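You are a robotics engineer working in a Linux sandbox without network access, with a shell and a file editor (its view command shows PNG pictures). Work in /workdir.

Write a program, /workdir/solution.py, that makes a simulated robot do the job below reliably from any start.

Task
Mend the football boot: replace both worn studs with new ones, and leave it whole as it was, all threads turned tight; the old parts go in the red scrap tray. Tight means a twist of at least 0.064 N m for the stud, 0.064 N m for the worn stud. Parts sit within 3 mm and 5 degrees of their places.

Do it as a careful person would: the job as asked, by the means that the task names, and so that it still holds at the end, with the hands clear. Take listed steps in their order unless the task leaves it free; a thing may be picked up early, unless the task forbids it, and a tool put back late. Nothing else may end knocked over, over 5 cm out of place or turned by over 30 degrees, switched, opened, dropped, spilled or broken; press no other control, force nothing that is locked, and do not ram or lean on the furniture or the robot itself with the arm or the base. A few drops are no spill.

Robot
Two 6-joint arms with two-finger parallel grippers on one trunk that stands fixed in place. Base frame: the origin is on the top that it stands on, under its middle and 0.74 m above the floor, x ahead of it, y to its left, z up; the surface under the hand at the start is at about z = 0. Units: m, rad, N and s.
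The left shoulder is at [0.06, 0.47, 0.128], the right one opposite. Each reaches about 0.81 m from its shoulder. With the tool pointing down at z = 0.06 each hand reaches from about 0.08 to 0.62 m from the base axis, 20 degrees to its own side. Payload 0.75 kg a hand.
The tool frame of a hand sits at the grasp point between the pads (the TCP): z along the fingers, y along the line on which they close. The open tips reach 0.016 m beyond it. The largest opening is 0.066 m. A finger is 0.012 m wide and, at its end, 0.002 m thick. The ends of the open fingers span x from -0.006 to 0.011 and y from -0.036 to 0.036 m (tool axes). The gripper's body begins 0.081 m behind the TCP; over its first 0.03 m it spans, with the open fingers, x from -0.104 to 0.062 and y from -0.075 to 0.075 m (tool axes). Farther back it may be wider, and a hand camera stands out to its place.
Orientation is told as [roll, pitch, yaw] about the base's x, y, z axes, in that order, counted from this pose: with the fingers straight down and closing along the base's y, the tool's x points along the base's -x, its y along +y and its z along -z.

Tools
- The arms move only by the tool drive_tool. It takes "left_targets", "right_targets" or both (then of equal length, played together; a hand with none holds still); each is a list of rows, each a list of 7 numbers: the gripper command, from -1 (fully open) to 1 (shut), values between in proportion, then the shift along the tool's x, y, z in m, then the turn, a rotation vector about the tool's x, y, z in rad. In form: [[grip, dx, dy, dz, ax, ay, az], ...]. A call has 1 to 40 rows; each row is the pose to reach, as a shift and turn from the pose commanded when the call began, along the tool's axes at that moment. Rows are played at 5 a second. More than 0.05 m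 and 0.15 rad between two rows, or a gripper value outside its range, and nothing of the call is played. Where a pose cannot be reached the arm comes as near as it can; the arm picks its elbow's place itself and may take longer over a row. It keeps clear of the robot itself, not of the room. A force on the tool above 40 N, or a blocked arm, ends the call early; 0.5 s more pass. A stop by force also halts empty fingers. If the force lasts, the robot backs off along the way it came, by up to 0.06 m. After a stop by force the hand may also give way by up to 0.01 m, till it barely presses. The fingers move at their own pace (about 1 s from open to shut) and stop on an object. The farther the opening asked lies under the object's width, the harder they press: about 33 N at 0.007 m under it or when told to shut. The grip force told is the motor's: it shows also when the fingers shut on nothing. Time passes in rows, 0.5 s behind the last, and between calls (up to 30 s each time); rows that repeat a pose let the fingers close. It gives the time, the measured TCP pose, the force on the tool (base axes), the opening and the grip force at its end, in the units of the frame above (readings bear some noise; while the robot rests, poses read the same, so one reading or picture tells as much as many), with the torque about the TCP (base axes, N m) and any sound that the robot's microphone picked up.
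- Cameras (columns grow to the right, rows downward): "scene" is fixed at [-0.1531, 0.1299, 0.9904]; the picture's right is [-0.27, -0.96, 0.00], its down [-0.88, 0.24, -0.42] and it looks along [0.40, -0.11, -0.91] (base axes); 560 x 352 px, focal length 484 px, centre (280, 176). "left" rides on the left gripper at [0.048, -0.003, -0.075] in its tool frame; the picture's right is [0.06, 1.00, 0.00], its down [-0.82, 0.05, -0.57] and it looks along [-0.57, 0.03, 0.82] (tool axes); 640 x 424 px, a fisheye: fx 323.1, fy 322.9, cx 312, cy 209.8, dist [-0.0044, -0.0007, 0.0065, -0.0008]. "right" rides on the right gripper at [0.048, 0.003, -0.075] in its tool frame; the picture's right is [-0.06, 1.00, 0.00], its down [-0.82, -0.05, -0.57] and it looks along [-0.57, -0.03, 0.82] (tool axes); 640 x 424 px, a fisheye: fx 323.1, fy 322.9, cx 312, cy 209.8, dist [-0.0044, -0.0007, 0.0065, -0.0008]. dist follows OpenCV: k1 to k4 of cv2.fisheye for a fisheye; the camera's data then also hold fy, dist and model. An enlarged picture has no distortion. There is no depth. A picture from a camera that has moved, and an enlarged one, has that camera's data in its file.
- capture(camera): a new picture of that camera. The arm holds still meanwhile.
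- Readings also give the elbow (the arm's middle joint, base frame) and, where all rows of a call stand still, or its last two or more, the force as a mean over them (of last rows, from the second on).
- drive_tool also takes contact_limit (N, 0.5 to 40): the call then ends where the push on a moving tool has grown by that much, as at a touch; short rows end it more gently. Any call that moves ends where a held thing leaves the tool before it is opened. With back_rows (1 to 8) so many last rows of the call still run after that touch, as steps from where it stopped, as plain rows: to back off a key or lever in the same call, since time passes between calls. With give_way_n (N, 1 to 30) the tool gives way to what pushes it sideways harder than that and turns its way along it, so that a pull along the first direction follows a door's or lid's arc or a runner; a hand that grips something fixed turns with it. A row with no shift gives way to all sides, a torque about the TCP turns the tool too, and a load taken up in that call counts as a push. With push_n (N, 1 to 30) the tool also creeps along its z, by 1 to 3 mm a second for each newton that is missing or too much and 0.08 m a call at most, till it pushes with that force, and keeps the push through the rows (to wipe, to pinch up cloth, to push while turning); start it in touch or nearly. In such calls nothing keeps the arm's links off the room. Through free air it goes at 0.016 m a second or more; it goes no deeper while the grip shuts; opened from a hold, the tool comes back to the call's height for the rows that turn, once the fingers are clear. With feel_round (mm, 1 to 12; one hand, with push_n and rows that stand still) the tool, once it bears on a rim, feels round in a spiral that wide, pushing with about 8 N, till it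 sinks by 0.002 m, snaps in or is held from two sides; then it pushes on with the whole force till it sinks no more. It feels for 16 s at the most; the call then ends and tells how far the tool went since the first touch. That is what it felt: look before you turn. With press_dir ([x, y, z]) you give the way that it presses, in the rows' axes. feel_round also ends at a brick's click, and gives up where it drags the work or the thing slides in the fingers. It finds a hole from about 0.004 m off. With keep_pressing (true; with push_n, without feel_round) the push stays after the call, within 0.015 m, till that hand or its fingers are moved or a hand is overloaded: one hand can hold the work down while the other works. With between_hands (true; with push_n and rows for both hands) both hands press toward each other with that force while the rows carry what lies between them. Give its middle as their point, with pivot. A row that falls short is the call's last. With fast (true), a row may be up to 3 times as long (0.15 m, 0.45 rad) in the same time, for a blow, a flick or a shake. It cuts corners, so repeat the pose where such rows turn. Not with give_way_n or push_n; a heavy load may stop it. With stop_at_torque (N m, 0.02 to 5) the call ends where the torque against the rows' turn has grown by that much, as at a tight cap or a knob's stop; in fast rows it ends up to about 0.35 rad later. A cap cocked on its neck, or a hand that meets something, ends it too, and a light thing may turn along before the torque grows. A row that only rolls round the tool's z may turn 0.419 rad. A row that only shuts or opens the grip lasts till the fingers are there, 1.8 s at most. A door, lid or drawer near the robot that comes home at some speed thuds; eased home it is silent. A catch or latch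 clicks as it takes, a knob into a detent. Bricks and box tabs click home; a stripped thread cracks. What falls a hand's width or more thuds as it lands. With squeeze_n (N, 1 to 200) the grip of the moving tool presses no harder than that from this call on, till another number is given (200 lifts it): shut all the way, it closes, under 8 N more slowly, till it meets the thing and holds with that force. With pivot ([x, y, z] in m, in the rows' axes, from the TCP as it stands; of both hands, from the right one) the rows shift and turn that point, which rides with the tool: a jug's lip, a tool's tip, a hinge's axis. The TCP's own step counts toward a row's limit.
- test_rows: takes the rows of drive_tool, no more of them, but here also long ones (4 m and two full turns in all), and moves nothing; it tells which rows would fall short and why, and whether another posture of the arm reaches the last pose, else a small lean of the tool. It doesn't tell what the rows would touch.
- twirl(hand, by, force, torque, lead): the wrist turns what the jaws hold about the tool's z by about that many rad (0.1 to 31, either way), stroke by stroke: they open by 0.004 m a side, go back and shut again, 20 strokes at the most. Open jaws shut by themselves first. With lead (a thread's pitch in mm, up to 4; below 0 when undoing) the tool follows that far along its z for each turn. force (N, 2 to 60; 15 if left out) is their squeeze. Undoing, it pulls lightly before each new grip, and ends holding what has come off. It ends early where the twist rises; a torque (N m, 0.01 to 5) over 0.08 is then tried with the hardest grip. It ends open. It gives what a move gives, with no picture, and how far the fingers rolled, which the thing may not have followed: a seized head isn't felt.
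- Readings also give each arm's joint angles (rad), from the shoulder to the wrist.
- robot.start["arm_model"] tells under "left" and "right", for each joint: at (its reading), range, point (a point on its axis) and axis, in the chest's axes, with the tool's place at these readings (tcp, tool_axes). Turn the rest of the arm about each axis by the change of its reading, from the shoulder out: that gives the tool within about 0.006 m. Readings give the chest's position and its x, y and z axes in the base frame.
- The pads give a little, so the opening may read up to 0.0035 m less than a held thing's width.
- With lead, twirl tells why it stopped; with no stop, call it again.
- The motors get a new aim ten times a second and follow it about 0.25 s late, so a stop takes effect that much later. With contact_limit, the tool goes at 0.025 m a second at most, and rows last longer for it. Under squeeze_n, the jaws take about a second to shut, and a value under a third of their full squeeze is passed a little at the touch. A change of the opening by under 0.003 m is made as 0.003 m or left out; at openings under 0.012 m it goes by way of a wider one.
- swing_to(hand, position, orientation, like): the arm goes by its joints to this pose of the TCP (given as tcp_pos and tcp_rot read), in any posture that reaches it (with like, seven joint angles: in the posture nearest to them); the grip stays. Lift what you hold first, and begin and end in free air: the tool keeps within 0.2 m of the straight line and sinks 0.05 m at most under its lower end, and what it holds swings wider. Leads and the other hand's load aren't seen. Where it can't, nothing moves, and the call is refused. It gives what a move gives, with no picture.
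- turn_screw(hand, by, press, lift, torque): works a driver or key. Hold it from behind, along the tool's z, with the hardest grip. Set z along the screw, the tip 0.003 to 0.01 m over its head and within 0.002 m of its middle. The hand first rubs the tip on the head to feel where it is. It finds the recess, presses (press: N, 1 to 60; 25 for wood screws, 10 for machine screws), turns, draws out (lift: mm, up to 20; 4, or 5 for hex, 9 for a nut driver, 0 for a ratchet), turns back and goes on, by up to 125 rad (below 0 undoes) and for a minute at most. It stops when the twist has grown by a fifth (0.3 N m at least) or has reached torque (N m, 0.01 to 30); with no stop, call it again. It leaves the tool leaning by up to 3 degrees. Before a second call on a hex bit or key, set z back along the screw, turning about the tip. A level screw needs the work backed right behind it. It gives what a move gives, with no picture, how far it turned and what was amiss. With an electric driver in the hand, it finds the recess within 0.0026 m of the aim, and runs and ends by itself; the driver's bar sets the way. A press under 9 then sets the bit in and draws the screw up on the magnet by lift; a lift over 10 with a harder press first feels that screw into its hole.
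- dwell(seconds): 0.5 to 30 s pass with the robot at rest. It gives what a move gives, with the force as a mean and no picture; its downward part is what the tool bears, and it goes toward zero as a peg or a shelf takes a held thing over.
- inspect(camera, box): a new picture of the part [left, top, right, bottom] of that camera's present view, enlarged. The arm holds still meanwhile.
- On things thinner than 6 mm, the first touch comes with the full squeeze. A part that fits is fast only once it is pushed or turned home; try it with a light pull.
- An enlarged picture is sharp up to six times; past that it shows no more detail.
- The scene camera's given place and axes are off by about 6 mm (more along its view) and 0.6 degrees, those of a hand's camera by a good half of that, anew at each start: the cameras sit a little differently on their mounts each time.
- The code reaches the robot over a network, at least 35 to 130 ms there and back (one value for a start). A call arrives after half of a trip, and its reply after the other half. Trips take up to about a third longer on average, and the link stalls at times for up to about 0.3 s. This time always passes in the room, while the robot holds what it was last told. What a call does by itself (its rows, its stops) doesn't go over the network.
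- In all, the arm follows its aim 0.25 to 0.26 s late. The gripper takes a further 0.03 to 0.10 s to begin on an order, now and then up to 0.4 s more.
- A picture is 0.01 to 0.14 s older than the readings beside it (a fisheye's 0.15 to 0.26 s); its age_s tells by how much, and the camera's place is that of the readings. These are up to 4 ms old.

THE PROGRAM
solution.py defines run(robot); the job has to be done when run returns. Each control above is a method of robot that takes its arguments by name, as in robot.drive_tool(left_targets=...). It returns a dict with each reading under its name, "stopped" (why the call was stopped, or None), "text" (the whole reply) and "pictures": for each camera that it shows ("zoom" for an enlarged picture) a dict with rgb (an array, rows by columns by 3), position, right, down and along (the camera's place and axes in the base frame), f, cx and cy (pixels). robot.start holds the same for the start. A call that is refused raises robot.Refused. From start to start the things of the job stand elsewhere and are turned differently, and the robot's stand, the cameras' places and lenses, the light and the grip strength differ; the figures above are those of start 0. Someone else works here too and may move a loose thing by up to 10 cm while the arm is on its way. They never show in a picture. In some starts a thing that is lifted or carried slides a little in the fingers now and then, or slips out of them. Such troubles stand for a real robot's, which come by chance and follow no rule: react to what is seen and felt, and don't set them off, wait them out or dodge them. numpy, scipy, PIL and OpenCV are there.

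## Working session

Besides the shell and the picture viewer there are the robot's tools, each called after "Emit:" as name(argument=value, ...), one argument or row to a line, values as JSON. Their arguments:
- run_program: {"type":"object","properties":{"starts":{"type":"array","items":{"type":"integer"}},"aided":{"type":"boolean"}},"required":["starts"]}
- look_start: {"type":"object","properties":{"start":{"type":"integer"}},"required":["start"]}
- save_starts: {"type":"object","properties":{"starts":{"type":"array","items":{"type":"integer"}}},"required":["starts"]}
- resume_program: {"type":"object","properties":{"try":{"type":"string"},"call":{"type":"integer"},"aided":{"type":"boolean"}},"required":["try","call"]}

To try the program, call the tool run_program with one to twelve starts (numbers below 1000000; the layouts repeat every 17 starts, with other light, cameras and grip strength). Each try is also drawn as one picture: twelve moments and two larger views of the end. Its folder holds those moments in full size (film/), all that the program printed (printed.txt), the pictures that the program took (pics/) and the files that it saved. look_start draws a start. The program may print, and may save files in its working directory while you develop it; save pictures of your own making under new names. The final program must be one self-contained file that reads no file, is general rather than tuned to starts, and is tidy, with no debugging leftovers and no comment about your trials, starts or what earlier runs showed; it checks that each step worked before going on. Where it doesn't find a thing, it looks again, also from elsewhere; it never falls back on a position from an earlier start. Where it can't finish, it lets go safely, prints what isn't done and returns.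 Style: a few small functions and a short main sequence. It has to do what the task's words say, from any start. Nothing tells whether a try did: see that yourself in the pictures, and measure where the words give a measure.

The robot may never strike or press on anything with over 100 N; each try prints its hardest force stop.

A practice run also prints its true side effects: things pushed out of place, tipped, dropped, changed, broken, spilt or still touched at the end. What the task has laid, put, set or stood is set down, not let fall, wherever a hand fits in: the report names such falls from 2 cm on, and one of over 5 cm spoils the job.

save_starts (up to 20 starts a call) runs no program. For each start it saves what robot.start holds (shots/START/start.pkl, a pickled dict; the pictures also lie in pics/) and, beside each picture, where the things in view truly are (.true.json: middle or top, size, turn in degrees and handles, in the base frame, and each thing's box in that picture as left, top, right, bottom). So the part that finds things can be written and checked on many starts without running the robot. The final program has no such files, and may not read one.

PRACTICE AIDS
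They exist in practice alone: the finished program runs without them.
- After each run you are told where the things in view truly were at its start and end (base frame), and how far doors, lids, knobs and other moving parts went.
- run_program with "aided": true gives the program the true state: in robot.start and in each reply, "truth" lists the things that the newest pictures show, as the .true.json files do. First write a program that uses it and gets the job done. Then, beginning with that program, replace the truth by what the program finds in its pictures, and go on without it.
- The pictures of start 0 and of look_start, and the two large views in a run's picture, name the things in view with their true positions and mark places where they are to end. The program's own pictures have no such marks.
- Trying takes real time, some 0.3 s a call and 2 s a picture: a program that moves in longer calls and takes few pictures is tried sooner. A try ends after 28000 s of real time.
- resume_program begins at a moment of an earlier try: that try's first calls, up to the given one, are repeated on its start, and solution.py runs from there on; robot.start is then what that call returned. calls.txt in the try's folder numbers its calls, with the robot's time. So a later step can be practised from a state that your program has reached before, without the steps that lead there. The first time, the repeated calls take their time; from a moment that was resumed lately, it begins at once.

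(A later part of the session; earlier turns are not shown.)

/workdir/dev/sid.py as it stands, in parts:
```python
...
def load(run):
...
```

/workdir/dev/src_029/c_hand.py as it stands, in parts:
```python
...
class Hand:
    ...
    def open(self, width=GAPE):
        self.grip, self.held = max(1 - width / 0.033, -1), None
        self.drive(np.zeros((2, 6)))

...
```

```bash
cd /workdir && cat > dev/a7b.py <<'E'
import pickle, sys, numpy as np
np.set_printoptions(precision=1, suppress=True, linewidth=200)
def tip(T): return T[:3,3] + 0.0115*T[:3,2]
R = [r for r in pickle.load(open(f'runs/032_start{sys.argv[1]}/rec.pkl','rb')) if r['goal'] is not None]
print(R[0]['q1'])
for r in R[int(sys.argv[2]):int(sys.argv[3])]:
    e1=(tip(r['p1'])-tip(r['goal']))*1e3
    dq=(np.array(r['q1'])-r['q0'])*1e3
    print(r['v'], f"{r['tag']:6s}", e1, 'dq', dq[[0,1,3,4,5]].astype(int), 'want', (r['want'][:4]*1e3).round().astype(int), 'lead', (r['l1'][:4]*1e3).round().astype(int), 'F', r['F'])
E
python dev/a7b.py 50 0 70
```

```text
[0.874, 0.71, 0.0, 0.679, 0.084, 1.747, -0.024]
B nudge  [-0.2  0.  -1.5] dq [  0   0  18   2 -11] want [  0   0 -24  12] lead [ 3  1  3 -4] F [3.6, 5.0, 1.2]
B relax  [ 0.2  0.2 -3.3] dq [ 0  0  5  0 -5] want [-3 -1 -3  4] lead [ 0  0  5 -4] F [4.0, 4.9, 1.2]
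B shut   [ 0.7 -0.2 -3.1] dq [-1 -1  2  1 -2] want [0 0 0 0] lead [ 2  0  5 -3] F [1.7, 0.3, 0.1]
B roll   [ 0.4 -0.3 -2.9] dq [ 1  3 -7 -3  7] want [  0   0   0 176] lead [ 1  4 -3  4] F [2.7, 3.4, 2.4]
B open   [ 0.4 -0.2 -2.8] dq [ 0 -2  2  0 -2] want [0 0 0 0] lead [ 0  4 -4  4] F [3.5, 3.1, 1.7]
B back   [-0.5  0.1 -4.1] dq [ 0  0  5  3 -1] want [   0    0    0 -169] lead [ 1  2  6 -2] F [3.1, 3.1, 0.8]
B nudge  [-0.2 -0.6 -1.1] dq [ 2 -1 -9 -5  8] want [  2   0  18 -12] lead [ 2  0  9 -4] F [-0.1, -1.4, -2.0]
B relax  [-0.3 -0.6 -0.9] dq [0 0 0 0 0] want [-2  0 -9  4] lead [0 0 0 1] F [-1.8, -1.1, -1.8]
B shut   [ 0.1 -0.9 -0.6] dq [-2  0 -2 -1  0] want [0 0 0 0] lead [ 0  0 -2  2] F [3.3, 4.4, 1.2]
B roll   [ 0.5 -0.7 -0. ] dq [ 0 -6  9  1 -8] want [  0   0   0 162] lead [ 2 -6  6 -4] F [0.8, 1.7, -0.1]
B open   [-0.2 -0.6  0.2] dq [0 0 0 2 1] want [0 0 0 0] lead [ 1 -6  6 -2] F [0.2, 0.7, -0.5]
B back   [ 0.5 -1.4  1.8] dq [ 0  0 -5 -3  5] want [   0    0    0 -172] lead [ 1 -4 -3  4] F [3.0, 3.1, 1.5]
B nudge  [-1.6 -0.4 -1.4] dq [ 0  0  9  9 -5] want [ 2 -1 -9  5] lead [ 3 -7  2  3] F [0.9, 1.2, -0.1]
B nudge  [0.3 0.4 2.5] dq [  0  -1 -11  -6  -1] want [ 1  0 10  4] lead [ 2 -9  3  4] F [-2.6, -3.7, -1.6]
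B nudge  [-0.4  0.2 -1.9] dq [ 0  1 11  3 -6] want [ -3   0 -18   4] lead [ 0 -9  0  0] F [3.0, 3.1, 1.6]
B nudge  [ 0.3 -0.6  2.5] dq [  0  -1 -11  -5  11] want [ 1  1 13 -7] lead [ 1 -8 -3  4] F [-2.6, -3.8, -2.2]
B nudge  [ 0.1 -0.1  3.5] dq [ 0  0 -3  4  1] want [  1   0 -13   7] lead [ 2 -8 -9  4] F [-0.7, -1.1, 0.0]
B nudge  [-0.2  0.1 -3.3] dq [  0   1  20   0 -15] want [ -1  -1 -11   7] lead [ 1 -7  2 -4] F [3.1, 3.9, 0.5]
B nudge  [-0.7 -0.4  2.9] dq [  0  -1 -19   0  15] want [ 0  0 17 -9] lead [  0 -10   3   2] F [0.4, 0.0, -0.1]
B nudge  [-0.1  0.6 -6.2] dq [  0   1  27   0 -24] want [ -1   0 -20  12] lead [-1 -6  7 -4] F [2.6, 4.4, 2.4]
B nudge  [-0.1 -1.4 -0.7] dq [  0  -1 -15  -5  19] want [ -2   1  21 -16] lead [ -2 -11   9  -4] F [-1.3, -3.3, -1.6]
B relax  [ 0.6 -0.7  3.1] dq [  0   0 -13   0   5] want [ 2 11 -9  4] lead [ 0  3 -9  4] F [2.8, 3.8, 0.4]
B shut   [-0.4 -0.9  3.5] dq [ 0 -7 13  1 -6] want [0 0 0 0] lead [ 0 -4  1 -1] F [-2.8, -2.8, -1.2]
B roll   [ 0.3 -0.7  3.7] dq [ 2  3 -8 -3  1] want [  0   0   0 167] lead [ 0 -2 -4  0] F [1.5, 3.2, 1.6]
B open   [ 0.2 -0.9  3.8] dq [0 0 2 0 0] want [0 0 0 0] lead [ 0 -1 -6  3] F [-0.4, -1.5, -0.9]
B back   [ 0.4 -0.8  3.3] dq [0 0 0 0 0] want [   0    0    0 -160] lead [ 0 -3  0 -3] F [3.9, 4.4, 1.7]
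B nudge  [-0.1  0.6  0.3] dq [ -2   0   7   8 -10] want [ -2  -1 -15  13] lead [-2 -3 -7  1] F [2.4, 3.3, 1.3]
B relax  [-0.5  0.8  0.4] dq [0 0 2 1 0] want [ 2  3  7 -1] lead [ 0 -1  2 -1] F [-1.1, -1.2, -1.1]
B shut   [ 0.4 -0.   2.4] dq [-1  0 -6 -1  4] want [0 0 0 0] lead [ 1 -2 -4  4] F [1.4, 1.5, 1.4]
B roll   [-0.5 -0.3  2.5] dq [ 1 -7 10  0 -2] want [  0   0   0 177] lead [ 1 -5  1  3] F [0.1, -1.5, 4.9]
B open   [0.1 0.8 0.3] dq [  0   0   8   0 -14] want [0 0 0 0] lead [ 1 -6  9 -4] F [3.2, 3.8, 1.0]
B back   [0.3 1.1 4.4] dq [  0   0 -12   1   8] want [   0    0    0 -179] lead [ 0 -6 -4  3] F [0.9, 1.5, 0.2]
C nudge  [-0.3  0.4  2.5] dq [ 4  0  5 -6  2] want [  1   6 -10  -2] lead [-1 -1 -7  4] F [0.0, 1.7, 0.8]
C nudge  [-1.  -0.7 -1.6] dq [-2  0 13  4 -3] want [ 0  0 -7  5] lead [ 0 -1  6  1] F [-0.1, 0.2, 0.1]
C nudge  [-0.1  0.4 -2. ] dq [ 0  0  1  0 -6] want [ 0  0 -1  1] lead [ 0  5 -2  1] F [3.2, 5.0, 1.2]
C nudge  [-1.3 -0.8  1.4] dq [  0   0 -10   0  14] want [ 0 -5  9 -7] lead [-1 -5  4  3] F [-0.5, -0.1, -0.7]
C nudge  [-0.8  0.4 -0.6] dq [ 0  0  7  1 -9] want [ 0  5 -7  7] lead [ 0  4 -5  4] F [3.2, 3.5, 2.1]
C shut   [ 0.2 -0.7 -1.5] dq [-3 -4 12 -1 -8] want [0 0 0 0] lead [ 2 -2  9 -4] F [3.6, 3.8, 3.9]
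C roll   [ 1.1 -0.7 -1.4] dq [ 1  2 -9 -4  2] want [  0   0   0 176] lead [ 1  2  2 -1] F [-1.7, -2.0, -2.3]
C open   [ 0.7 -0.3 -1.2] dq [ 0  2 -1  2  2] want [0 0 0 0] lead [ 2  2  2 -1] F [1.5, 2.0, 0.7]
C back   [ 0.6 -0.4 -2.6] dq [ 0  0  5  0 -2] want [   0    0    0 -171] lead [ 1  1  7 -4] F [3.6, 3.7, 2.3]
C nudge  [-1.  -0.6  1.4] dq [  2  -2 -12   0  14] want [ 0 -1  2 -4] lead [-1 -2 -2  4] F [-2.1, -3.6, -1.3]
C nudge  [-0.4 -0.  -0. ] dq [ 0  0  5  2 -7] want [ 0  2 -3  4] lead [ 0  2 -3  4] F [-1.8, -3.4, -1.1]
C shut   [1.1 0.3 2.8] dq [-2  0 -9 -2  0] want [0 0 0 0] lead [ 1  1 -9 -1] F [2.2, 1.8, 2.6]
C roll   [-0.6 -0.7  3.1] dq [ 2 -4  7  2  0] want [  0   0   0 172] lead [ 0 -6  1  0] F [-3.2, -4.3, -0.1]
C open   [-0.5 -0.6  3.6] dq [ 0  0 -2 -2  2] want [0 0 0 0] lead [ 0 -3 -5  4] F [-3.3, -3.3, -1.2]
C back   [-0.2 -0.   1.7] dq [ 0  2  6  2 -6] want [   0    0    0 -171] lead [ 0 -2 -1 -2] F [-0.2, -0.4, -0.2]
C shut   [ 0.8 -0.4  1.5] dq [-2  0 -2 -2  0] want [0 0 0 0] lead [ 1 -1 -2 -2] F [1.2, 1.1, 1.5]
C roll   [ 0.9 -0.4  1.7] dq [ 0 -2  2 -2  0] want [  0   0   0 168] lead [ 2  1 -6  1] F [-0.2, -2.0, 0.2]
C open   [ 0.8 -0.4  1.8] dq [0 2 0 0 0] want [0 0 0 0] lead [ 1  1 -6  1] F [0.7, 0.2, -0.1]
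C back   [ 0.2 -0.8  3.7] dq [ 0 -2 -7  0  7] want [   0    0    0 -169] lead [ 0 -4 -5  2] F [0.8, -0.6, 0.2]
C nudge  [0.6 0.5 2.1] dq [ 0  2  3  4 -8] want [ 0  4 -7  8] lead [ 1  1 -8  3] F [0.3, 0.8, 0.3]
C nudge  [-0.4 -0.5 -5.5] dq [  2   0  25  -4 -13] want [ 0 -1 -6  1] lead [ 0  2  9 -4] F [0.6, 0.1, 0.4]
C nudge  [-0.9 -0.3 -0.4] dq [  0  -2 -16   4  13] want [ 0 -2  9 -7] lead [-1 -2  5 -1] F [-2.3, -0.8, -1.1]
C shut   [ 0.  -1.   0.2] dq [-3  0 -2  1  0] want [0 0 0 0] lead [ 2 -2 -3  2] F [-1.9, -2.0, 0.3]
C roll   [ 0.9 -0.7  0.5] dq [ 1  2 -2 -6 -2] want [  0   0   0 176] lead [ 1 -1 -4  0] F [-0.3, 0.2, 0.1]
C open   [ 0.9 -0.6  0.5] dq [0 0 0 0 0] want [0 0 0 0] lead [ 1 -1 -6  1] F [0.5, 0.7, 0.5]
C back   [ 0.2 -1.   2.5] dq [ 0 -2 -5  3  8] want [   0    0    0 -166] lead [ 1 -1 -9  4] F [-2.8, -3.6, -1.7]
D nudge  [0.6 0.6 0.5] dq [ 0  1  4  2 -8] want [ 3 -4 -3  1] lead [ 3 -3 -7 -2] F [1.1, 2.4, 1.8]
D dwell  [0.5 0.6 0.3] dq [0 0 2 0 0] want [0 0 0 0] lead [ 3 -4 -5 -3] F [1.7, 1.8, 0.8]
D shut   [ 1.   0.3 -2.8] dq [ 0  5 -2  0  2] want [0 0 0 0] lead [ 3  3 -6 -1] F [-1.4, -0.9, 0.1]
D roll   [-0.2 -0.4 -2.5] dq [ 2 -5  9 -2 -2] want [  0   0   0 171] lead [ 2 -2  1  0] F [1.6, 0.1, 3.7]
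D open   [-0.3 -0.1 -3.2] dq [ 0  0  3  2 -4] want [0 0 0 0] lead [ 1 -4  6 -4] F [-1.8, -2.3, -1.5]
D back   [-0.4  0.7 -1.2] dq [ 0  0 -7  0  4] want [   0    0    0 -168] lead [ 0 -3 -1 -2] F [-0.1, -0.4, 0.7]
D dwell  [-0.4  0.7 -1.6] dq [0 0 0 0 0] want [0 0 0 0] lead [ 0 -3 -1 -2] F [0.4, 0.8, 0.5]
D shut   [ 0.6 -0.2 -1.6] dq [ 0  0  0 -2  0] want [0 0 0 0] lead [ 2 -4  1 -3] F [0.3, -0.7, 0.7]
D roll   [ 0.3 -0.3 -1.2] dq [ 0 -1  2  0 -2] want [  0   0   0 163] lead [ 2 -5  1 -2] F [1.3, 2.1, 7.4]
D open   [-0.3  0.3 -1.4] dq [ 2  0  2  0 -2] want [0 0 0 0] lead [ 0 -5  2 -3] F [-0.4, -1.8, -0.5]
D back   [-0.9  0.4 -1.1] dq [ 0  0 -2  2  4] want [   0    0    0 -167] lead [ 0 -7  4 -4] F [-0.6, -2.0, 0.4]
D nudge  [-0.1  0.1  1.7] dq [ -2   1 -12   0   8] want [-4 -1 10 -4] lead [-2 -6  1  2] F [-4.0, -4.8, -1.3]
```

```bash
cd /workdir && for s in 14 9 17 18 20; do echo "--- $s"; grep -n "done tighten" -B9 runs/029_start$s/log.txt | grep -E "stroke|seated" | tail -5 | cut -c1-260; done
```

```text
--- 14
185-[704 #484]    seated h0.2 off[0. 0.] spin-106.8 q0.83 raw [ 0.1 -0.  -0.2] ax[-0.2  0.1] yaw-0.0 [('s', ([171., -14., 154.]), -68.0, 0)]
354-[1352 #909]    stroke 4 calls f12 op12.5/12.5 twist -0.02/0.01 F[0.5, -1.6, 3.1]/[-2.0, 4.0, 0.2] end err [ 0.7 -1.2 -2. ] STOP
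356-[1354 #913]    seated h0.2 off[0. 0.] spin133.2 q0.87 raw [-0.1  0.1  0. ] ax[-0.2 -0.1] yaw0.0 [('s', ([292.,  21., 154.]), -8.0, 0)]
358-[1363 #919]    stroke 6 calls f25 op12.0/12.0 twist -0.05/0.02 F[-2.2, 3.4, 0.0]/[-1.2, 1.6, -2.7] end err [-0.1 -0.8 -0.2] STOP
360-[1366 #923]    seated h0.0 off[0. 0.] spin133.5 q0.87 raw [-0.   0.2  0.1] ax[-0.1 -0.1] yaw0.0 [('s', ([292.,  21., 154.]), -8.0, 0)]
--- 9
187-[704 #496]    seated h0.3 off[0. 0.] spin-121.9 q0.84 raw [-0.  -0.1  0. ] ax[-0.4  0.1] yaw0.0 [('s', ([ 236., -118.,  154.]), -92.0, 0)]
353-[1382 #957]    stroke 5 calls f12 op12.5/12.5 twist -0.01/0.05 F[0.9, 0.2, -0.2]/[-0.2, 0.5, 0.1] end err [-2.9  0.9 -3. ] STOP
355-[1384 #961]    seated h0.2 off[0. 0.] spin-122.8 q0.92 raw [ 0.2  0.  -0.4] ax[-0.5  0.6] yaw0.0 [('s', ([286.,  -2., 154.]), -33.0, 0)]
357-[1395 #968]    stroke 7 calls f25 op12.0/12.2 twist -0.05/0.03 F[-3.1, -5.1, 0.6]/[-1.3, -1.2, 1.5] end err [ 1.7 -0.1 -0.1] STOP
359-[1397 #972]    seated h0.4 off[0. 0.] spin-122.9 q0.87 raw [-0.1  0.2  0.1] ax[-0.2  0.2] yaw0.0 [('s', ([286.,  -2., 154.]), -33.0, 0)]
--- 17
185-[653 #453]    seated h0.1 off[0. 0.] spin163.3 q0.88 raw [ 0.   0.1 -0.1] ax[-0.2  0.1] yaw0.0 [('s', ([ 243., -111.,  154.]), -9.0, 0)]
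355-[1268 #862]    stroke 5 calls f12 op12.4/12.5 twist -0.01/0.09 F[-0.1, -2.7, 0.1]/[-0.1, -2.3, 0.6] end err [-1.6  0.1 -0.7] STOP
357-[1270 #866]    seated h0.2 off[0. 0.] spin-153.9 q0.94 raw [ 0.1 -0.  -0.2] ax[-0.6 -0. ] yaw0.0 [('s', ([211.,  11., 154.]), -26.0, 0)]
359-[1282 #874]    stroke 8 calls f25 op12.0/12.1 twist 0.01/0.02 F[0.1, 0.8, -1.5]/[-0.6, -0.9, 0.1] end err [-0.   0.1 -0.5] STOP
361-[1284 #878]    seated h0.0 off[0. 0.] spin-154.7 q0.84 raw [ 0.2  0.  -0.3] ax[-0.7 -0.1] yaw0.0 [('s', ([211.,  11., 154.]), -27.0, 0)]
--- 18
177-[676 #453]    seated h0.4 off[0. 0.] spin177.9 q0.78 raw [ 0.1  0.1 -0.1] ax[-0.1 -0.1] yaw0.0 [('s', ([239., -57., 154.]), -80.0, 0)]
358-[1340 #889]    stroke 5 calls f12 op12.5/12.5 twist -0.02/0.01 F[0.5, -0.8, 0.7]/[-0.9, 1.3, -1.0] end err [ 0.5 -0.5  2.1] STOP
360-[1342 #893]    seated h0.1 off[0. 0.] spin71.9 q0.90 raw [-0.1 -0.   0.1] ax[-0.1  0. ] yaw0.0 [('s', ([263.,  66., 154.]), -66.0, 0)]
362-[1352 #900]    stroke 7 calls f25 op12.0/12.0 twist 0.02/-0.01 F[0.9, -2.2, -0.1]/[0.1, -1.7, 2.1] end err [ 1.9  0.1 -0.2] STOP
364-[1354 #904]    seated h0.4 off[0. 0.] spin72.0 q0.87 raw [ 0.1  0.1 -0.1] ax[-0.1  0. ] yaw0.0 [('s', ([263.,  67., 154.]), -66.0, 0)]
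--- 20
179-[649 #449]    seated h0.1 off[0. 0.] spin-106.3 q0.86 raw [ 0.  0. -0.] ax[0.1 0.1] yaw0.0 [('s', ([224., -28., 154.]), 12.0, 0)]
348-[1310 #906]    stroke 16 calls f12 op12.4/12.5 twist 0.02/0.07 F[-0.9, 0.9, -0.6]/[0.3, -0.8, -0.3] end err [-0.1 -1.1 -1.5] STOP
350-[1312 #910]    seated h0.5 off[0. 0.] spin137.6 q0.85 raw [-0.   0.1  0. ] ax[-0.5  0.4] yaw0.0 [('s', ([327.,  45., 154.]), -104.0, 0)]
352-[1323 #917]    stroke 7 calls f25 op12.0/12.1 twist 0.01/0.02 F[1.2, -3.0, -0.1]/[-0.1, 0.4, 0.5] end err [ 0.7 -0.2  1. ] STOP
354-[1325 #921]    seated h0.4 off[0. 0.] spin137.8 q0.82 raw [-0.1  0.1  0.1] ax[-0.5  0.4] yaw-0.0 [('s', ([327.,  45., 154.]), -104.0, 0)]
```

```bash
cd /workdir && for s in 14 9 17; do echo "--- $s"; grep -E "stroke" runs/029_start$s/log.txt | head -5 | cut -c1-140; grep "done tighten" runs/029_start$s/log.txt | tail -1 | cut -c1-420; done; ls shots | head -3; python - <<'E'
import json,glob
f=sorted(glob.glob('/workdir/shots/*/pics/*scene*.true.json'))[0]
d=json.load(open(f)); print(f); print(json.dumps(d)[:1500])
E
```

```text
--- 14
[63 #49]    stroke 5 calls f25 op12.0/12.0 twist 0.00/0.05 F[0.3, 1.3, -0.1]/[1.0, 3.7, 5.0] end err [ 0.5  0.7 -0.5] 
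[70 #53]    stroke 4 calls f25 op12.0/12.0 twist 0.02/0.03 F[0.1, 2.4, 0.1]/[1.2, 2.5, 0.9] end err [-0.3  1.5 -0.8] 
[78 #58]    stroke 5 calls f25 op12.0/12.0 twist -0.03/-0.01 F[0.0, -0.4, -0.2]/[0.2, 0.9, 0.1] end err [-0.6 -0.6 -1. ] 
[92 #68]    stroke 6 calls f25 op12.0/12.0 twist 0.02/0.03 F[-1.1, 0.3, 1.9]/[-0.5, 0.2, 1.3] end err [-1.5 -0.1 -1.5] 
[100 #73]    stroke 5 calls f25 op12.0/12.0 twist 0.00/0.03 F[-0.4, -2.4, -0.1]/[1.5, 0.8, -0.1] end err [ 1.1  1.  -1.6] 
[1370 #925] == done tighten f[262  33  74]-141/0 s[292  21 154]-8/0 s[197 -47 154]-141/0 s[256  64 154]-141/0 s[171 -14 154]-68/0 s[296  95 154]-141/0 s[330  53 154]-141/0 w[151 229  13]112/33 w[158 267  13]-138/33 s[ 183 -192   15]-107/0 r[153 250  13]-106/0
--- 9
[62 #49]    stroke 4 calls f25 op12.0/12.0 twist -0.00/0.04 F[1.4, 1.5, 0.9]/[1.8, 2.8, 6.1] end err [ 1.7  2.7 -0.2] 
[70 #55]    stroke 6 calls f25 op12.0/12.0 twist -0.01/0.05 F[0.3, -1.3, -0.2]/[-2.2, -4.2, 4.7] end err [-1.  -2.6 -0.2] 
[78 #60]    stroke 5 calls f25 op12.0/12.0 twist -0.01/0.03 F[0.9, 2.1, 0.3]/[-1.6, -0.8, 0.9] end err [-0.6  0.3  0.2] 
[89 #68]    stroke 4 calls f25 op12.0/12.0 twist 0.00/0.05 F[-1.3, -0.2, -0.9]/[-1.3, -0.9, 5.0] end err [-0.9  0.2  0.8] 
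[96 #72]    stroke 4 calls f25 op12.0/12.0 twist 0.02/0.03 F[0.1, 0.9, -0.7]/[-1.8, -2.2, 0.8] end err [-0.6  0.5  1.1] 
[1403 #974] == done tighten f[258 -17  74]-90/0 s[ 236 -118  154]-92/0 s[ 278 -118  154]-90/0 s[230  -2 154]-90/0 s[286  -2 154]-33/0 s[232  48 154]-90/0 s[286  48 154]-90/0 w[183 200  13]131/34 w[195 241  13]-41/33 s[ 206 -233   15]-88/0 r[189 221  13]-104/0
--- 17
[66 #53]    stroke 4 calls f25 op12.0/12.0 twist 0.02/0.02 F[0.6, 1.4, 0.0]/[1.3, 3.6, 1.4] end err [-0.3  0.3 -0.9] 
[73 #57]    stroke 4 calls f25 op12.0/12.0 twist -0.03/-0.01 F[0.8, 1.2, 0.8]/[0.5, 0.1, 1.2] end err [-0.6  0.3 -0.8] 
[79 #61]    stroke 4 calls f25 op12.0/12.0 twist 0.02/0.02 F[1.1, 3.0, 0.4]/[0.4, 0.6, -0.8] end err [-1.2  0.8 -0.8] 
[92 #70]    stroke 5 calls f25 op12.0/12.0 twist -0.00/0.04 F[0.3, -1.8, -0.7]/[-1.6, -1.2, 0.3] end err [-0.3 -0.6 -0.9] 
[98 #74]    stroke 4 calls f25 op12.0/12.0 twist 0.00/0.02 F[-0.6, -0.1, 0.5]/[-0.5, 1.0, 1.8] end err [-0.1 -0.2 -0.1] 
[1289 #880] == done tighten f[198 -18  74]-53/0 s[211  11 154]-27/0 s[276 -85 154]-52/0 s[167 -23 154]-53/0 s[ 243 -111  154]-9/0 s[138  18 154]-52/0 s[181  51 154]-52/0 w[339 249  13]-155/34 w[318 278  14]81/0 s[ 296 -259   15]-74/0 r[323 265  13]-69/0
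0
1
10
/workdir/shots/0/pics/000_scene.true.json
{"time_s": 0.0, "things": [{"name": "football boot", "centre": [0.199, -0.017, 0.074], "size": [0.27, 0.12, 0.148], "yaw": -52.0, "tilt": 0, "foot_top_z": [0.0, 0.148], "box": [248, 133, 353, 270]}, {"name": "stud", "centre": [0.292, -0.234, 0.037], "size": [0.018, 0.018, 0.023], "yaw": -74.0, "tilt": 0, "foot_top_z": [0.025, 0.048], "box": [378, 139, 386, 148]}, {"name": "stud", "centre": [0.277, -0.083, 0.154], "size": [0.018, 0.018, 0.023], "yaw": -52.0, "tilt": 0, "foot_top_z": [0.143, 0.166], "box": [321, 134, 330, 145]}, {"name": "stud", "centre": [0.167, -0.022, 0.154], "size": [0.018, 0.018, 0.023], "yaw": -52.0, "tilt": 0, "foot_top_z": [0.143, 0.166], "box": [308, 191, 317, 201]}, {"name": "stud", "centre": [0.305, -0.282, 0.037], "size": [0.018, 0.018, 0.023], "yaw": -74.0, "tilt": 0, "foot_top_z": [0.025, 0.048], "box": [395, 129, 403, 138]}, {"name": "stud", "centre": [0.138, 0.019, 0.154], "size": [0.018, 0.018, 0.023], "yaw": -52.0, "tilt": 0, "foot_top_z": [0.143, 0.166], "box": [291, 211, 301, 221]}, {"name": "stud", "centre": [0.181, 0.052, 0.154], "size": [0.018, 0.018, 0.023], "yaw": -52.0, "tilt": 0, "foot_top_z": [0.143, 0.166], "box": [268, 194, 278, 205]}, {"name": "worn stud", "centre": [0.244, -0.109, 0.152], "size": [0.018, 0.018, 0.02], "yaw": -52.0, "tilt": 0, "foot_top_z": [0.143, 0.162], "box": [338, 145, 347, 156]}, {"name": "worn stud", "centre": [0.212, 0.013, 0.152], "size": [0.018, 0.018, 0.02], "yaw": -52.0, "tilt": 0, "foot_top_z": [0.143
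```

```bash
cd /workdir && grep -n "op17" -B8 -A6 runs/029_start16/log.txt | cut -c1-210; echo; grep -n "left the" -B4 -A3 runs/029_start33/log.txt | cut -c1-200 | head -40
```

```text
69-[332 #235]    stroke 10 calls f12 op12.4/12.4 twist 0.01/0.02 F[2.0, 2.3, 0.1]/[2.7, 3.2, 6.1] end err [ 2.  -0.8  0.7] 
70-[333 #237]    level r n77 b2 slant[-3.3 -3.2] rise-4.4 -> [374.1  53.7] -67.8 | tool in it [ 99.4 -22.3 172.1] ax[ 0.3 -0.3] yaw115.5
71-[335 #239]    seated h4.4 off[0. 0.] spin114.7 q0.91 raw [ 0.2  0.1 -0.3] ax[-0.7  0.1] yaw-0.0 [('w', ([394., -48., 157.]), 170.0, 0)]
72-[350 #249]    stroke 10 calls f12 op12.4/12.4 twist 0.01/-0.02 F[-2.3, -3.6, -0.7]/[0.5, 1.4, 4.5] end err [0.2 0.2 6.5] 
73-[352 #251]    level r n83 b2 slant[-3.3 -3.2] rise-4.2 -> [374.2  54. ] -67.9 | tool in it [101.4 -21.3 166.6] ax[ 0.5 -0.8] yaw115.3
74-[353 #253]    seated h4.2 off[0. 0.] spin109.0 q0.90 raw [-0.1  0.4  0.2] ax[-0.8  0.1] yaw0.0 [('w', ([394., -48., 157.]), -76.0, 0)]
75-[357 #254]       nudge want[0.1 0.5 6.5] got[-0.8 -0.3 13.6] op28.4 F[-3.6, -4.8, -2.5]
76-[364 #258]    !! drive_tool None ['heard: thud']
77:[366 #259]    stroke 6 calls f12 op17.4/17.4 twist -0.02/-0.03 F[-2.5, -2.5, -0.9]/[-3.1, -4.6, -2.1] end err [ 0.7 -0.9  4.2] 
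78-[367 #261]    level r n113 b4 slant[-3.3 -3.1] rise-3.8 -> [374.2  53.7] -67.8 | tool in it [ 99.7 -21.2 169. ] ax[ 0.8 -1.1] yaw109.1
79-[368 #263] ?  stud fit failed, share 0.18 reach 0.0025 n3
80-[373 #265] ?  stud fit failed, share 0.19 reach 0.0055 n3
81-[377 #267] ?  stud fit failed, share 0.30 reach 0.0085 n3
82-[377 #267] ?? TROUBLE ("the stud doesn't show clearly",) f[371  52  74]-65/0 s[ 288 -186   37]-76/0 s[433 -31 154]-65/0 s[339  54 154]-65/0 s[ 300 -235   37]-76/0 s[320 100 154]-65/0 s[369 123 154]-65/0 w[27
83-[388 #273]    withdrew [ 0.5  1.  26.1]

167-[615 #442]    level r n151 b3 slant[-4.1 -3. ] rise-4.1 -> [376.8  55.7] -67.1 | tool in it [100.5 -22.8 168. ] ax[0.2 0. ] yaw-119.2
168-[617 #444]    seated h1.6 off[0. 0.] spin-117.7 q0.86 raw [-0.1  0.1  0.2] ax[-0. -0.] yaw-0.0 [('s', ([398., -47., 156.]), -62.0, 0)]
169-[630 #450]    stroke 6 calls f12 op12.4/12.2 twist 0.01/-0.01 F[0.0, 0.0, -0.7]/[-4.7, -6.5, -0.3] end err [-2.9 -0.1 -3.8] 
170-[641 #457]    stroke 7 calls f12 op12.2/12.2 twist -0.04/-0.01 F[0.7, -0.3, 2.5]/[2.7, 3.3, -0.2] end err [-0.8  0.7  1.2] 
171:[646 #461]    !! drive_tool stopped in row 4 (right hand): the held thing left the tool; the commanded pose is now the ['stopped in row 4 (right hand): the held thing left the tool; the commanded 
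172-[649 #463]    stroke 6 calls f12 op17.5/12.8 twist -0.04/-0.02 F[0.6, 1.8, -0.2]/[0.0, 0.7, 2.1] end err [-1.3  2.3  3.3] 
173-[650 #465]    level r n146 b3 slant[-4.1 -3. ] rise-4.1 -> [378.1  54.7] -67.0 | tool in it [102.2 -21.9 166.2] ax[-0.2  0.1] yaw-117.9
174-[651 #467]    seated h1.0 off[0. 0.] spin-123.7 q0.89 raw [-0.1  0.1  0.3] ax[-0. -0.] yaw-0.0 [('s', ([400., -48., 155.]), -7.0, 0)]
--
176-[674 #480]    stroke 5 calls f12 op12.4/12.4 twist 0.03/-0.00 F[-0.7, -2.4, 2.7]/[-0.8, -2.7, 1.1] end err [-0.4 -0.6 -5.4] 
177-[683 #485]    stroke 5 calls f12 op17.5/17.5 twist -0.01/0.00 F[-1.4, -2.4, -0.1]/[-3.1, -5.3, -0.1] end err [ 0.2 -0.6  5.5] 
178-[684 #487]    level r n122 b3 slant[-4.1 -2.9] rise-4.0 -> [378.6  54.8] -66.8 | tool in it [100.2 -22.  163.8] ax[ 0.2 -0.2] yaw-124.3
179-[685 #489]    seated h0.2 off[0. 0.] spin-118.1 q0.89 raw [-0.1  0.   0.1] ax[-0. -0.] yaw0.0 [('s', ([401., -48., 154.]), -2.0, 0)]
180:[697 #494]    !! drive_tool stopped in row 7 (right hand): the held thing left the tool; the commanded pose is now the ['stopped in row 7 (right hand): the held thing left the tool; the commanded 
181-[700 #496]    stroke 7 calls f12 op12.2/0.0 twist -0.02/-0.02 F[-2.5, -1.6, -3.1]/[2.5, 3.2, 6.1] end err [-13.4  14.4  -3.7] 
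182-[701 #497]       nudge want[-13.6  14.4  -3.4] got[ 0.5  1.6 -1.2] op27.4 F[8.2, -1.3, 6.3]
183-[703 #498]       nudge want[-14.1  12.8  -2.2] got[-0.4  0.4 -0.5] op26.8 F[10.2, -5.7, 6.2]
```

```bash
cd /workdir && grep -E "level|seated|stroke|!!|\?\?" runs/032_start50/log.txt | cut -c1-170 | grep -E "seated|!!|\?\?" ; python dev/a7b.py 50 0 400 | awk '{print NR": "$0}' | grep -E "shut|roll" | awk '{ if (1) print }' | cut -c1-120 | sed -n 1,80p | grep -E "roll"
```

```text
[36 #29]    seated h0.4 off[0. 0.] spin60.0 q0.82 raw [ 0.   0.1 -0. ] ax[-0.3  0. ] yaw-0.0 [('w', ([394., -48., 152.]), -65.0, 0)]
[44 #34]    seated h0.3 off[0. 0.] spin120.0 q0.85 raw [ 0.1  0.  -0.2] ax[-0.4  0.2] yaw0.0 [('w', ([394., -48., 152.]), -65.0, 0)]
[101 #79]    seated h1.3 off[0. 0.] spin119.2 q0.89 raw [ 0.1  0.1 -0.2] ax[-0.3  0.1] yaw-0.0 [('w', ([394., -49., 153.]), 54.0, 0)]
[149 #109]    seated h2.4 off[0. 0.] spin117.6 q0.90 raw [ 0. -0. -0.] ax[-0.4  0. ] yaw-0.0 [('w', ([394., -49., 155.]), 173.0, 0)]
[192 #136]    seated h3.4 off[0. 0.] spin116.2 q0.93 raw [ 0.1  0.  -0.1] ax[-0.4  0. ] yaw0.0 [('w', ([394., -49., 156.]), -69.0, 0)]
[210 #149]    seated h3.5 off[0. 0.] spin176.2 q0.89 raw [-0.  0.  0.] ax[-0.2  0.1] yaw-0.0 [('w', ([394., -49., 156.]), -69.0, 0)]
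[217 #154]    seated h3.3 off[0. 0.] spin-123.8 q0.86 raw [-0.   0.3  0.1] ax[-0.3  0.1] yaw0.0 [('w', ([394., -49., 156.]), -69.0, 0)]
[256 #182]    seated h2.7 off[0. 0.] spin-121.8 q0.91 raw [-0.  0.  0.] ax[-0.3  0.1] yaw0.0 [('w', ([392., -51., 155.]), -67.0, 0)]
[288 #204]    seated h1.7 off[0. 0.] spin-120.0 q0.92 raw [-0.1  0.   0.2] ax[-0.2  0.1] yaw-0.0 [('w', ([392., -52., 154.]), -66.0, 0)]
[331 #231]    seated h0.9 off[0. 0.] spin-118.3 q0.90 raw [-0.1  0.   0.1] ax[-0.2  0.1] yaw0.0 [('w', ([390., -53., 153.]), -65.0, 0)]
[351 #244]    seated h1.2 off[0. 0.] spin121.8 q0.85 raw [ 0.   0.1 -0. ] ax[-0.6  0.1] yaw0.0 [('w', ([390., -53., 153.]), -65.0, 0)]
[358 #249]    seated h1.2 off[0. 0.] spin121.7 q0.85 raw [ 0.2  0.1 -0.5] ax[-0.5  0.3] yaw0.0 [('w', ([390., -53., 153.]), -65.0, 0)]
[401 #281]    seated h1.8 off[0. 0.] spin121.2 q0.89 raw [ 0.2  0.1 -0.4] ax[-0.7  0.1] yaw-0.0 [('w', ([390., -53., 154.]), -65.0, 0)]
[441 #310]    seated h2.3 off[0. 0.] spin120.9 q0.92 raw [ 0.1  0.  -0.2] ax[-0.6  0.2] yaw0.0 [('w', ([390., -53., 155.]), -65.0, 0)]
[474 #332]    seated h3.2 off[0. 0.] spin119.6 q0.91 raw [ 0.1  0.1 -0.3] ax[-0.6  0.2] yaw-0.0 [('w', ([390., -53., 156.]), -67.0, 0)]
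[493 #345]    seated h3.4 off[0. 0.] spin-120.3 q0.86 raw [-0.1  0.   0.3] ax[0.1 0.2] yaw-0.0 [('w', ([390., -53., 156.]), -67.0, 0)]
[500 #350]    seated h3.2 off[0. 0.] spin-120.3 q0.87 raw [-0.2  0.   0.4] ax[-0.3  0. ] yaw0.0 [('w', ([390., -53., 156.]), -67.0, 0)]
[545 #382]    seated h2.7 off[0. 0.] spin-118.6 q0.90 raw [-0.1  0.1  0.2] ax[-0.3  0. ] yaw-0.0 [('w', ([388., -54., 155.]), -66.0, 0)]
[555 #388]    !! drive_tool stopped in row 6 (right hand): the held thing left the tool; the commanded pose is now the ['stopped in row 6 (right hand): the held thing lef
[580 #406]    seated h1.8 off[0. 0.] spin-116.3 q0.91 raw [-0.1  0.   0.2] ax[-0.3  0. ] yaw-0.0 [('w', ([388., -56., 154.]), -4.0, 0)]
[600 #417]    !! drive_tool stopped in row 5 (right hand): the held thing left the tool; the commanded pose is now the ['stopped in row 5 (right hand): the held thing lef
[612 #428]    seated h1.8 off[0. 0.] spin-143.4 q0.88 raw [-0.1 -0.   0.1] ax[-0.2 -0. ] yaw0.0 [('w', ([384., -59., 154.]), -92.0, 0)]
5: B roll   [ 0.4 -0.3 -2.9] dq [ 1  3 -7 -3  7] want [  0   0   0 176] lead [ 1  4 -3  4] F [2.7, 3.4, 2.4]
11: B roll   [ 0.5 -0.7 -0. ] dq [ 0 -6  9  1 -8] want [  0   0   0 162] lead [ 2 -6  6 -4] F [0.8, 1.7, -0.1]
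25: B roll   [ 0.3 -0.7  3.7] dq [ 2  3 -8 -3  1] want [  0   0   0 167] lead [ 0 -2 -4  0] F [1.5, 3.2, 1.6]
31: B roll   [-0.5 -0.3  2.5] dq [ 1 -7 10  0 -2] want [  0   0   0 177] lead [ 1 -5  1  3] F [0.1, -1.5, 4.9]
40: C roll   [ 1.1 -0.7 -1.4] dq [ 1  2 -9 -4  2] want [  0   0   0 176] lead [ 1  2  2 -1] F [-1.7, -2.0, -2.3]
46: C roll   [-0.6 -0.7  3.1] dq [ 2 -4  7  2  0] want [  0   0   0 172] lead [ 0 -6  1  0] F [-3.2, -4.3, -0.1]
50: C roll   [ 0.9 -0.4  1.7] dq [ 0 -2  2 -2  0] want [  0   0   0 168] lead [ 2  1 -6  1] F [-0.2, -2.0, 0.2]
57: C roll   [ 0.9 -0.7  0.5] dq [ 1  2 -2 -6 -2] want [  0   0   0 176] lead [ 1 -1 -4  0] F [-0.3, 0.2, 0.1]
63: D roll   [-0.2 -0.4 -2.5] dq [ 2 -5  9 -2 -2] want [  0   0   0 171] lead [ 2 -2  1  0] F [1.6, 0.1, 3.7]
68: D roll   [ 0.3 -0.3 -1.2] dq [ 0 -1  2  0 -2] want [  0   0   0 163] lead [ 2 -5  1 -2] F [1.3, 2.1, 7.4]
74: D roll   [-0.9 -0.1  1.6] dq [ 2  1  0  1 10] want [  0   0   0 160] lead [-3 -2 -6  4] F [-0.9, -0.6, 7.8]
80: D roll   [ 0.8 -0.4  0.3] dq [0 0 0 2 0] want [  0   0   0 171] lead [ 3 -1 -2  1] F [1.2, -0.5, 2.9]
85: A roll   [0.1 0.8 1. ] dq [-4 -4  3  1 -3] want [   0    0    0 -177] lead [ 2 11  1 -4] F [4.6, 5.7, 1.0]
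93: A roll   [-1.3 -2.  -2.6] dq [ 0 -4  5  1  0] want [   0    0    0 -177] lead [ 0  4  9 -4] F [0.6, 0.3, 4.0]
97: A roll   [-0.8 -2.  -1. ] dq [ 2  4 -7 -1 14] want [   0    0    0 -183] lead [1 6 2 4] F [-4.8, -6.1, -1.0]
104: B roll   [ 1.2  1.7 -1.8] dq [-4  0 -2  0 -6] want [   0    0    0 -178] lead [ 1 -3  6 -4] F [5.9, 5.9, 6.0]
109: B roll   [-0.2 -0.7  2.5] dq [ 0 -2  1  3  0] want [   0    0    0 -170] lead [ 0 -3 -1  0] F [-1.6, -2.3, 2.4]
115: B roll   [ 0.4 -0.9 -0.8] dq [0 1 2 3 7] want [   0    0    0 -171] lead [ 1 -4  9 -2] F [-0.7, -2.4, 4.8]
126: C roll   [ 2.2  1.5 -0.6] dq [ -1  -6  11  -1 -16] want [   0    0    0 -181] lead [ 0  2  2 -4] F [3.8, 4.6, 0.1]
133: C roll   [1.7 1.2 2.1] dq [-2  0  0 -1 -9] want [   0    0    0 -177] lead [ 0  0 -7 -4] F [0.6, 0.7, 0.1]
138: C roll   [ 1.   0.5 -0.1] dq [-2  2 -4  0 -3] want [   0    0    0 -179] lead [ 0  1 -1 -4] F [4.1, 4.6, 6.6]
143: D roll   [ 1.3 -0.8 -1.3] dq [ -2  -3   7  -2 -12] want [  0   0   0 181] lead [ 0 -7  2 -4] F [-2.8, -1.6, 0.4]
152: D roll   [ 1.4 -0.8  3.6] dq [  0  -9  12  -2 -18] want [  0   0   0 170] lead [-1  1  4 -4] F [4.3, 6.5, 3.6]
160: D roll   [-0.2 -0.2  1.7] dq [ 0  0 -2 -1  3] want [  0   0   0 167] lead [-3 -2 -1  4] F [-3.1, -3.7, 0.3]
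165: A roll   [ 1.2 -1.  -0.4] dq [-1  0  0  2 -6] want [  0   0   0 168] lead [ 3 -7 -1 -4] F [5.5, 5.9, 4.4]
170: A roll   [-0.1 -0.7  3.2] dq [ 0  1 -2  1  2] want [  0   0   0 166] lead [ 0 -9 -4  4] F [-0.7, 0.2, 5.9]
185: A roll   [-2.  -0.5  3.3] dq [ 4 -2  2 -3 12] want [  0   0   0 171] lead [-3 -5  2  4] F [-4.0, -5.4, 1.8]
192: B roll   [ 0.6 -0.5  1.4] dq [ 0 -2  3  1  0] want [  0   0   0 176] lead [-1 -1  2 -1] F [-1.3, -2.1, 0.0]
198: B roll   [ 0.1 -0.6  1.7] dq [ 0 -2  3  0 -4] want [  0   0   0 177] lead [ 0 -1  1  1] F [1.0, 1.0, 3.9]
203: B roll   [ 0.  -0.5  0.8] dq [ 2 -3  3 -2 -2] want [  0   0   0 168] lead [ 0 -1  0  3] F [2.9, 3.7, 6.6]
208: C roll   [2.5 1.8 1.7] dq [-4  0 -2  2 -8] want [   0    0    0 -174] lead [ 1 -2 -1 -4] F [3.7, 3.5, 0.5]
215: C roll   [ 1.3  1.1 -0.3] dq [-2  0  2  0 -6] want [   0    0    0 -179] lead [ 0 -2  4 -4] F [4.1, 5.2, 6.4]
224: C roll   [-0.6 -1.2  0.8] dq [1 2 0 2 7] want [   0    0    0 -179] lead [ 1 -1 -1  4] F [-2.7, -3.0, 0.1]
232: D roll   [1.2 0.1 8.3] dq [  0  -5 -12  -2  11] want [   0    0    0 -178] lead [0 0 0 0] F [1.3, 2.0, 2.7]
238: D roll   [ 0.7  1.5 -1.1] dq [-4  0  0  0 -6] want [   0    0    0 -183] lead [ 2  1 -3 -4] F [3.2, 2.4, 1.0]
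244: D roll   [ 0.6 -1.9  1. ] dq [2 0 0 1 7] want [   0    0    0 -178] lead [ 1 -2  8  4] F [-2.2, -4.2, 0.1]
249: A roll   [-0.7  0.6 -1.9] dq [ 0  0  1 -4 -2] want [   0    0    0 -195] lead [ 0  4 -3 -4] F [0.4, 0.8, 0.0]
257: A roll   [ 7.9 -8.2 -1.3] dq [-12  -4   3  -6   3] want [   0    0    0 -168] lead [0 0 0 0] F [0.2, 0.6, 0.6]
```

```bash
cd /workdir && python - <<'E'
import pickle, numpy as np
np.set_printoptions(precision=1, suppress=True, linewidth=200)
def tip(T): return T[:3,3] + 0.0115*T[:3,2]
for s in (50,33,16,67):
    R = [r for r in pickle.load(open(f'runs/032_start{s}/rec.pkl','rb')) if r['goal'] is not None]
    for i,r in enumerate(R):
        e=(tip(r['p1'])-tip(r['goal']))*1e3
        if np.hypot(*e[:2])>4 and r['tag'] in('roll','shut','back','open') and not any(np.hypot(*((tip(x['p1'])-tip(x['goal']))*1e3)[:2])>4 for x in R[max(i-3,0):i]):
            print('start',s,i)
            for x in R[i-3:i+4]:
                print('  ',x['v'],x['tag'],(tip(x['p1'])-tip(x['goal']))*1e3,x['q1'],'op',x['op'],x['F'],x['stop'][:40])
    print(s,[ (r['q0'][6],r['q1'][6]) for r in R if r['tag']=='roll'][::4])
E
sed -n 410,420p runs/032_start50/calls.txt
```

```text
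start 50 255
   A nudge [0.8 0.1 2.4] [0.873, 0.627, 0.0, 0.813, 0.087, 1.679, -2.136] op 0.0284 [2.1, 2.0, 1.5] 
   A nudge [ 1.  -0.5  0.1] [0.874, 0.627, 0.0, 0.82, 0.082, 1.674, -2.14] op 0.0284 [1.9, 1.9, 1.3] 
   A shut [ 2.3 -2.3 -1.3] [0.871, 0.627, 0.0, 0.826, 0.079, 1.674, -2.143] op 0.0122 [1.9, 0.8, 4.2] 
   A roll [ 7.9 -8.2 -1.3] [0.859, 0.623, 0.0, 0.829, 0.073, 1.677, -0.702] op 0.0 [0.2, 0.6, 0.6] stopped in row 5 (right hand): the held 
   A open [ 13.4 -12.9  -1.7] [0.846, 0.623, 0.0, 0.829, 0.068, 1.676, -0.702] op 0.0279 [2.7, 1.0, 1.3] 
   A back [ 7.5 -9.  -1.4] [0.859, 0.623, 0.0, 0.829, 0.073, 1.679, -2.161] op 0.0281 [-0.9, -0.9, -0.4] 
   A nudge [-2.6  1.2 -0.8] [0.88, 0.623, 0.0, 0.829, 0.087, 1.672, -2.143] op 0.0281 [-1.2, 0.6, 0.5] 
50 [(-0.024, -2.112), (-0.005, -2.091), (0.028, -2.058), (-2.046, 0.038), (-2.063, 0.019), (-2.103, -0.012), (-0.017, -2.107), (-0.009, -2.096), (-2.08, 0.009), (-2.142, -0.049)]
33 [(-0.028, -2.119), (0.002, -2.08), (0.019, -2.075), (-2.044, 0.042), (-2.072, 0.021), (-2.087, 0.002), (-0.021, -2.105), (0.002, -2.084), (-2.082, 0.003), (-2.114, -0.028)]
16 [(-0.023, -2.108), (0.0, -2.087), (0.023, -2.059), (-2.051, 0.035), (-2.068, 0.024), (-2.094, -0.009), (0.0, -2.089), (0.007, -2.08), (-1.018, 1.073), (-1.045, 1.042)]
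67 [(-0.026, -2.114), (-0.009, -2.096), (-0.005, -2.098), (-2.058, 0.035), (-2.096, -0.007), (-2.11, -0.023), (-0.052, -2.143), (-0.033, -2.121), (-1.08, 1.005), (-1.098, 0.986)]
410 589.6 s drive_tool
411 591.6 s drive_tool
412 592.6 s drive_tool
413 593.6 s drive_tool
414 594.6 s drive_tool
415 595.6 s drive_tool
416 597.7 s drive_tool
417 599.7 s drive_tool
418 601.1 s drive_tool
419 602.8 s drive_tool
420 604.0 s drive_tool
```

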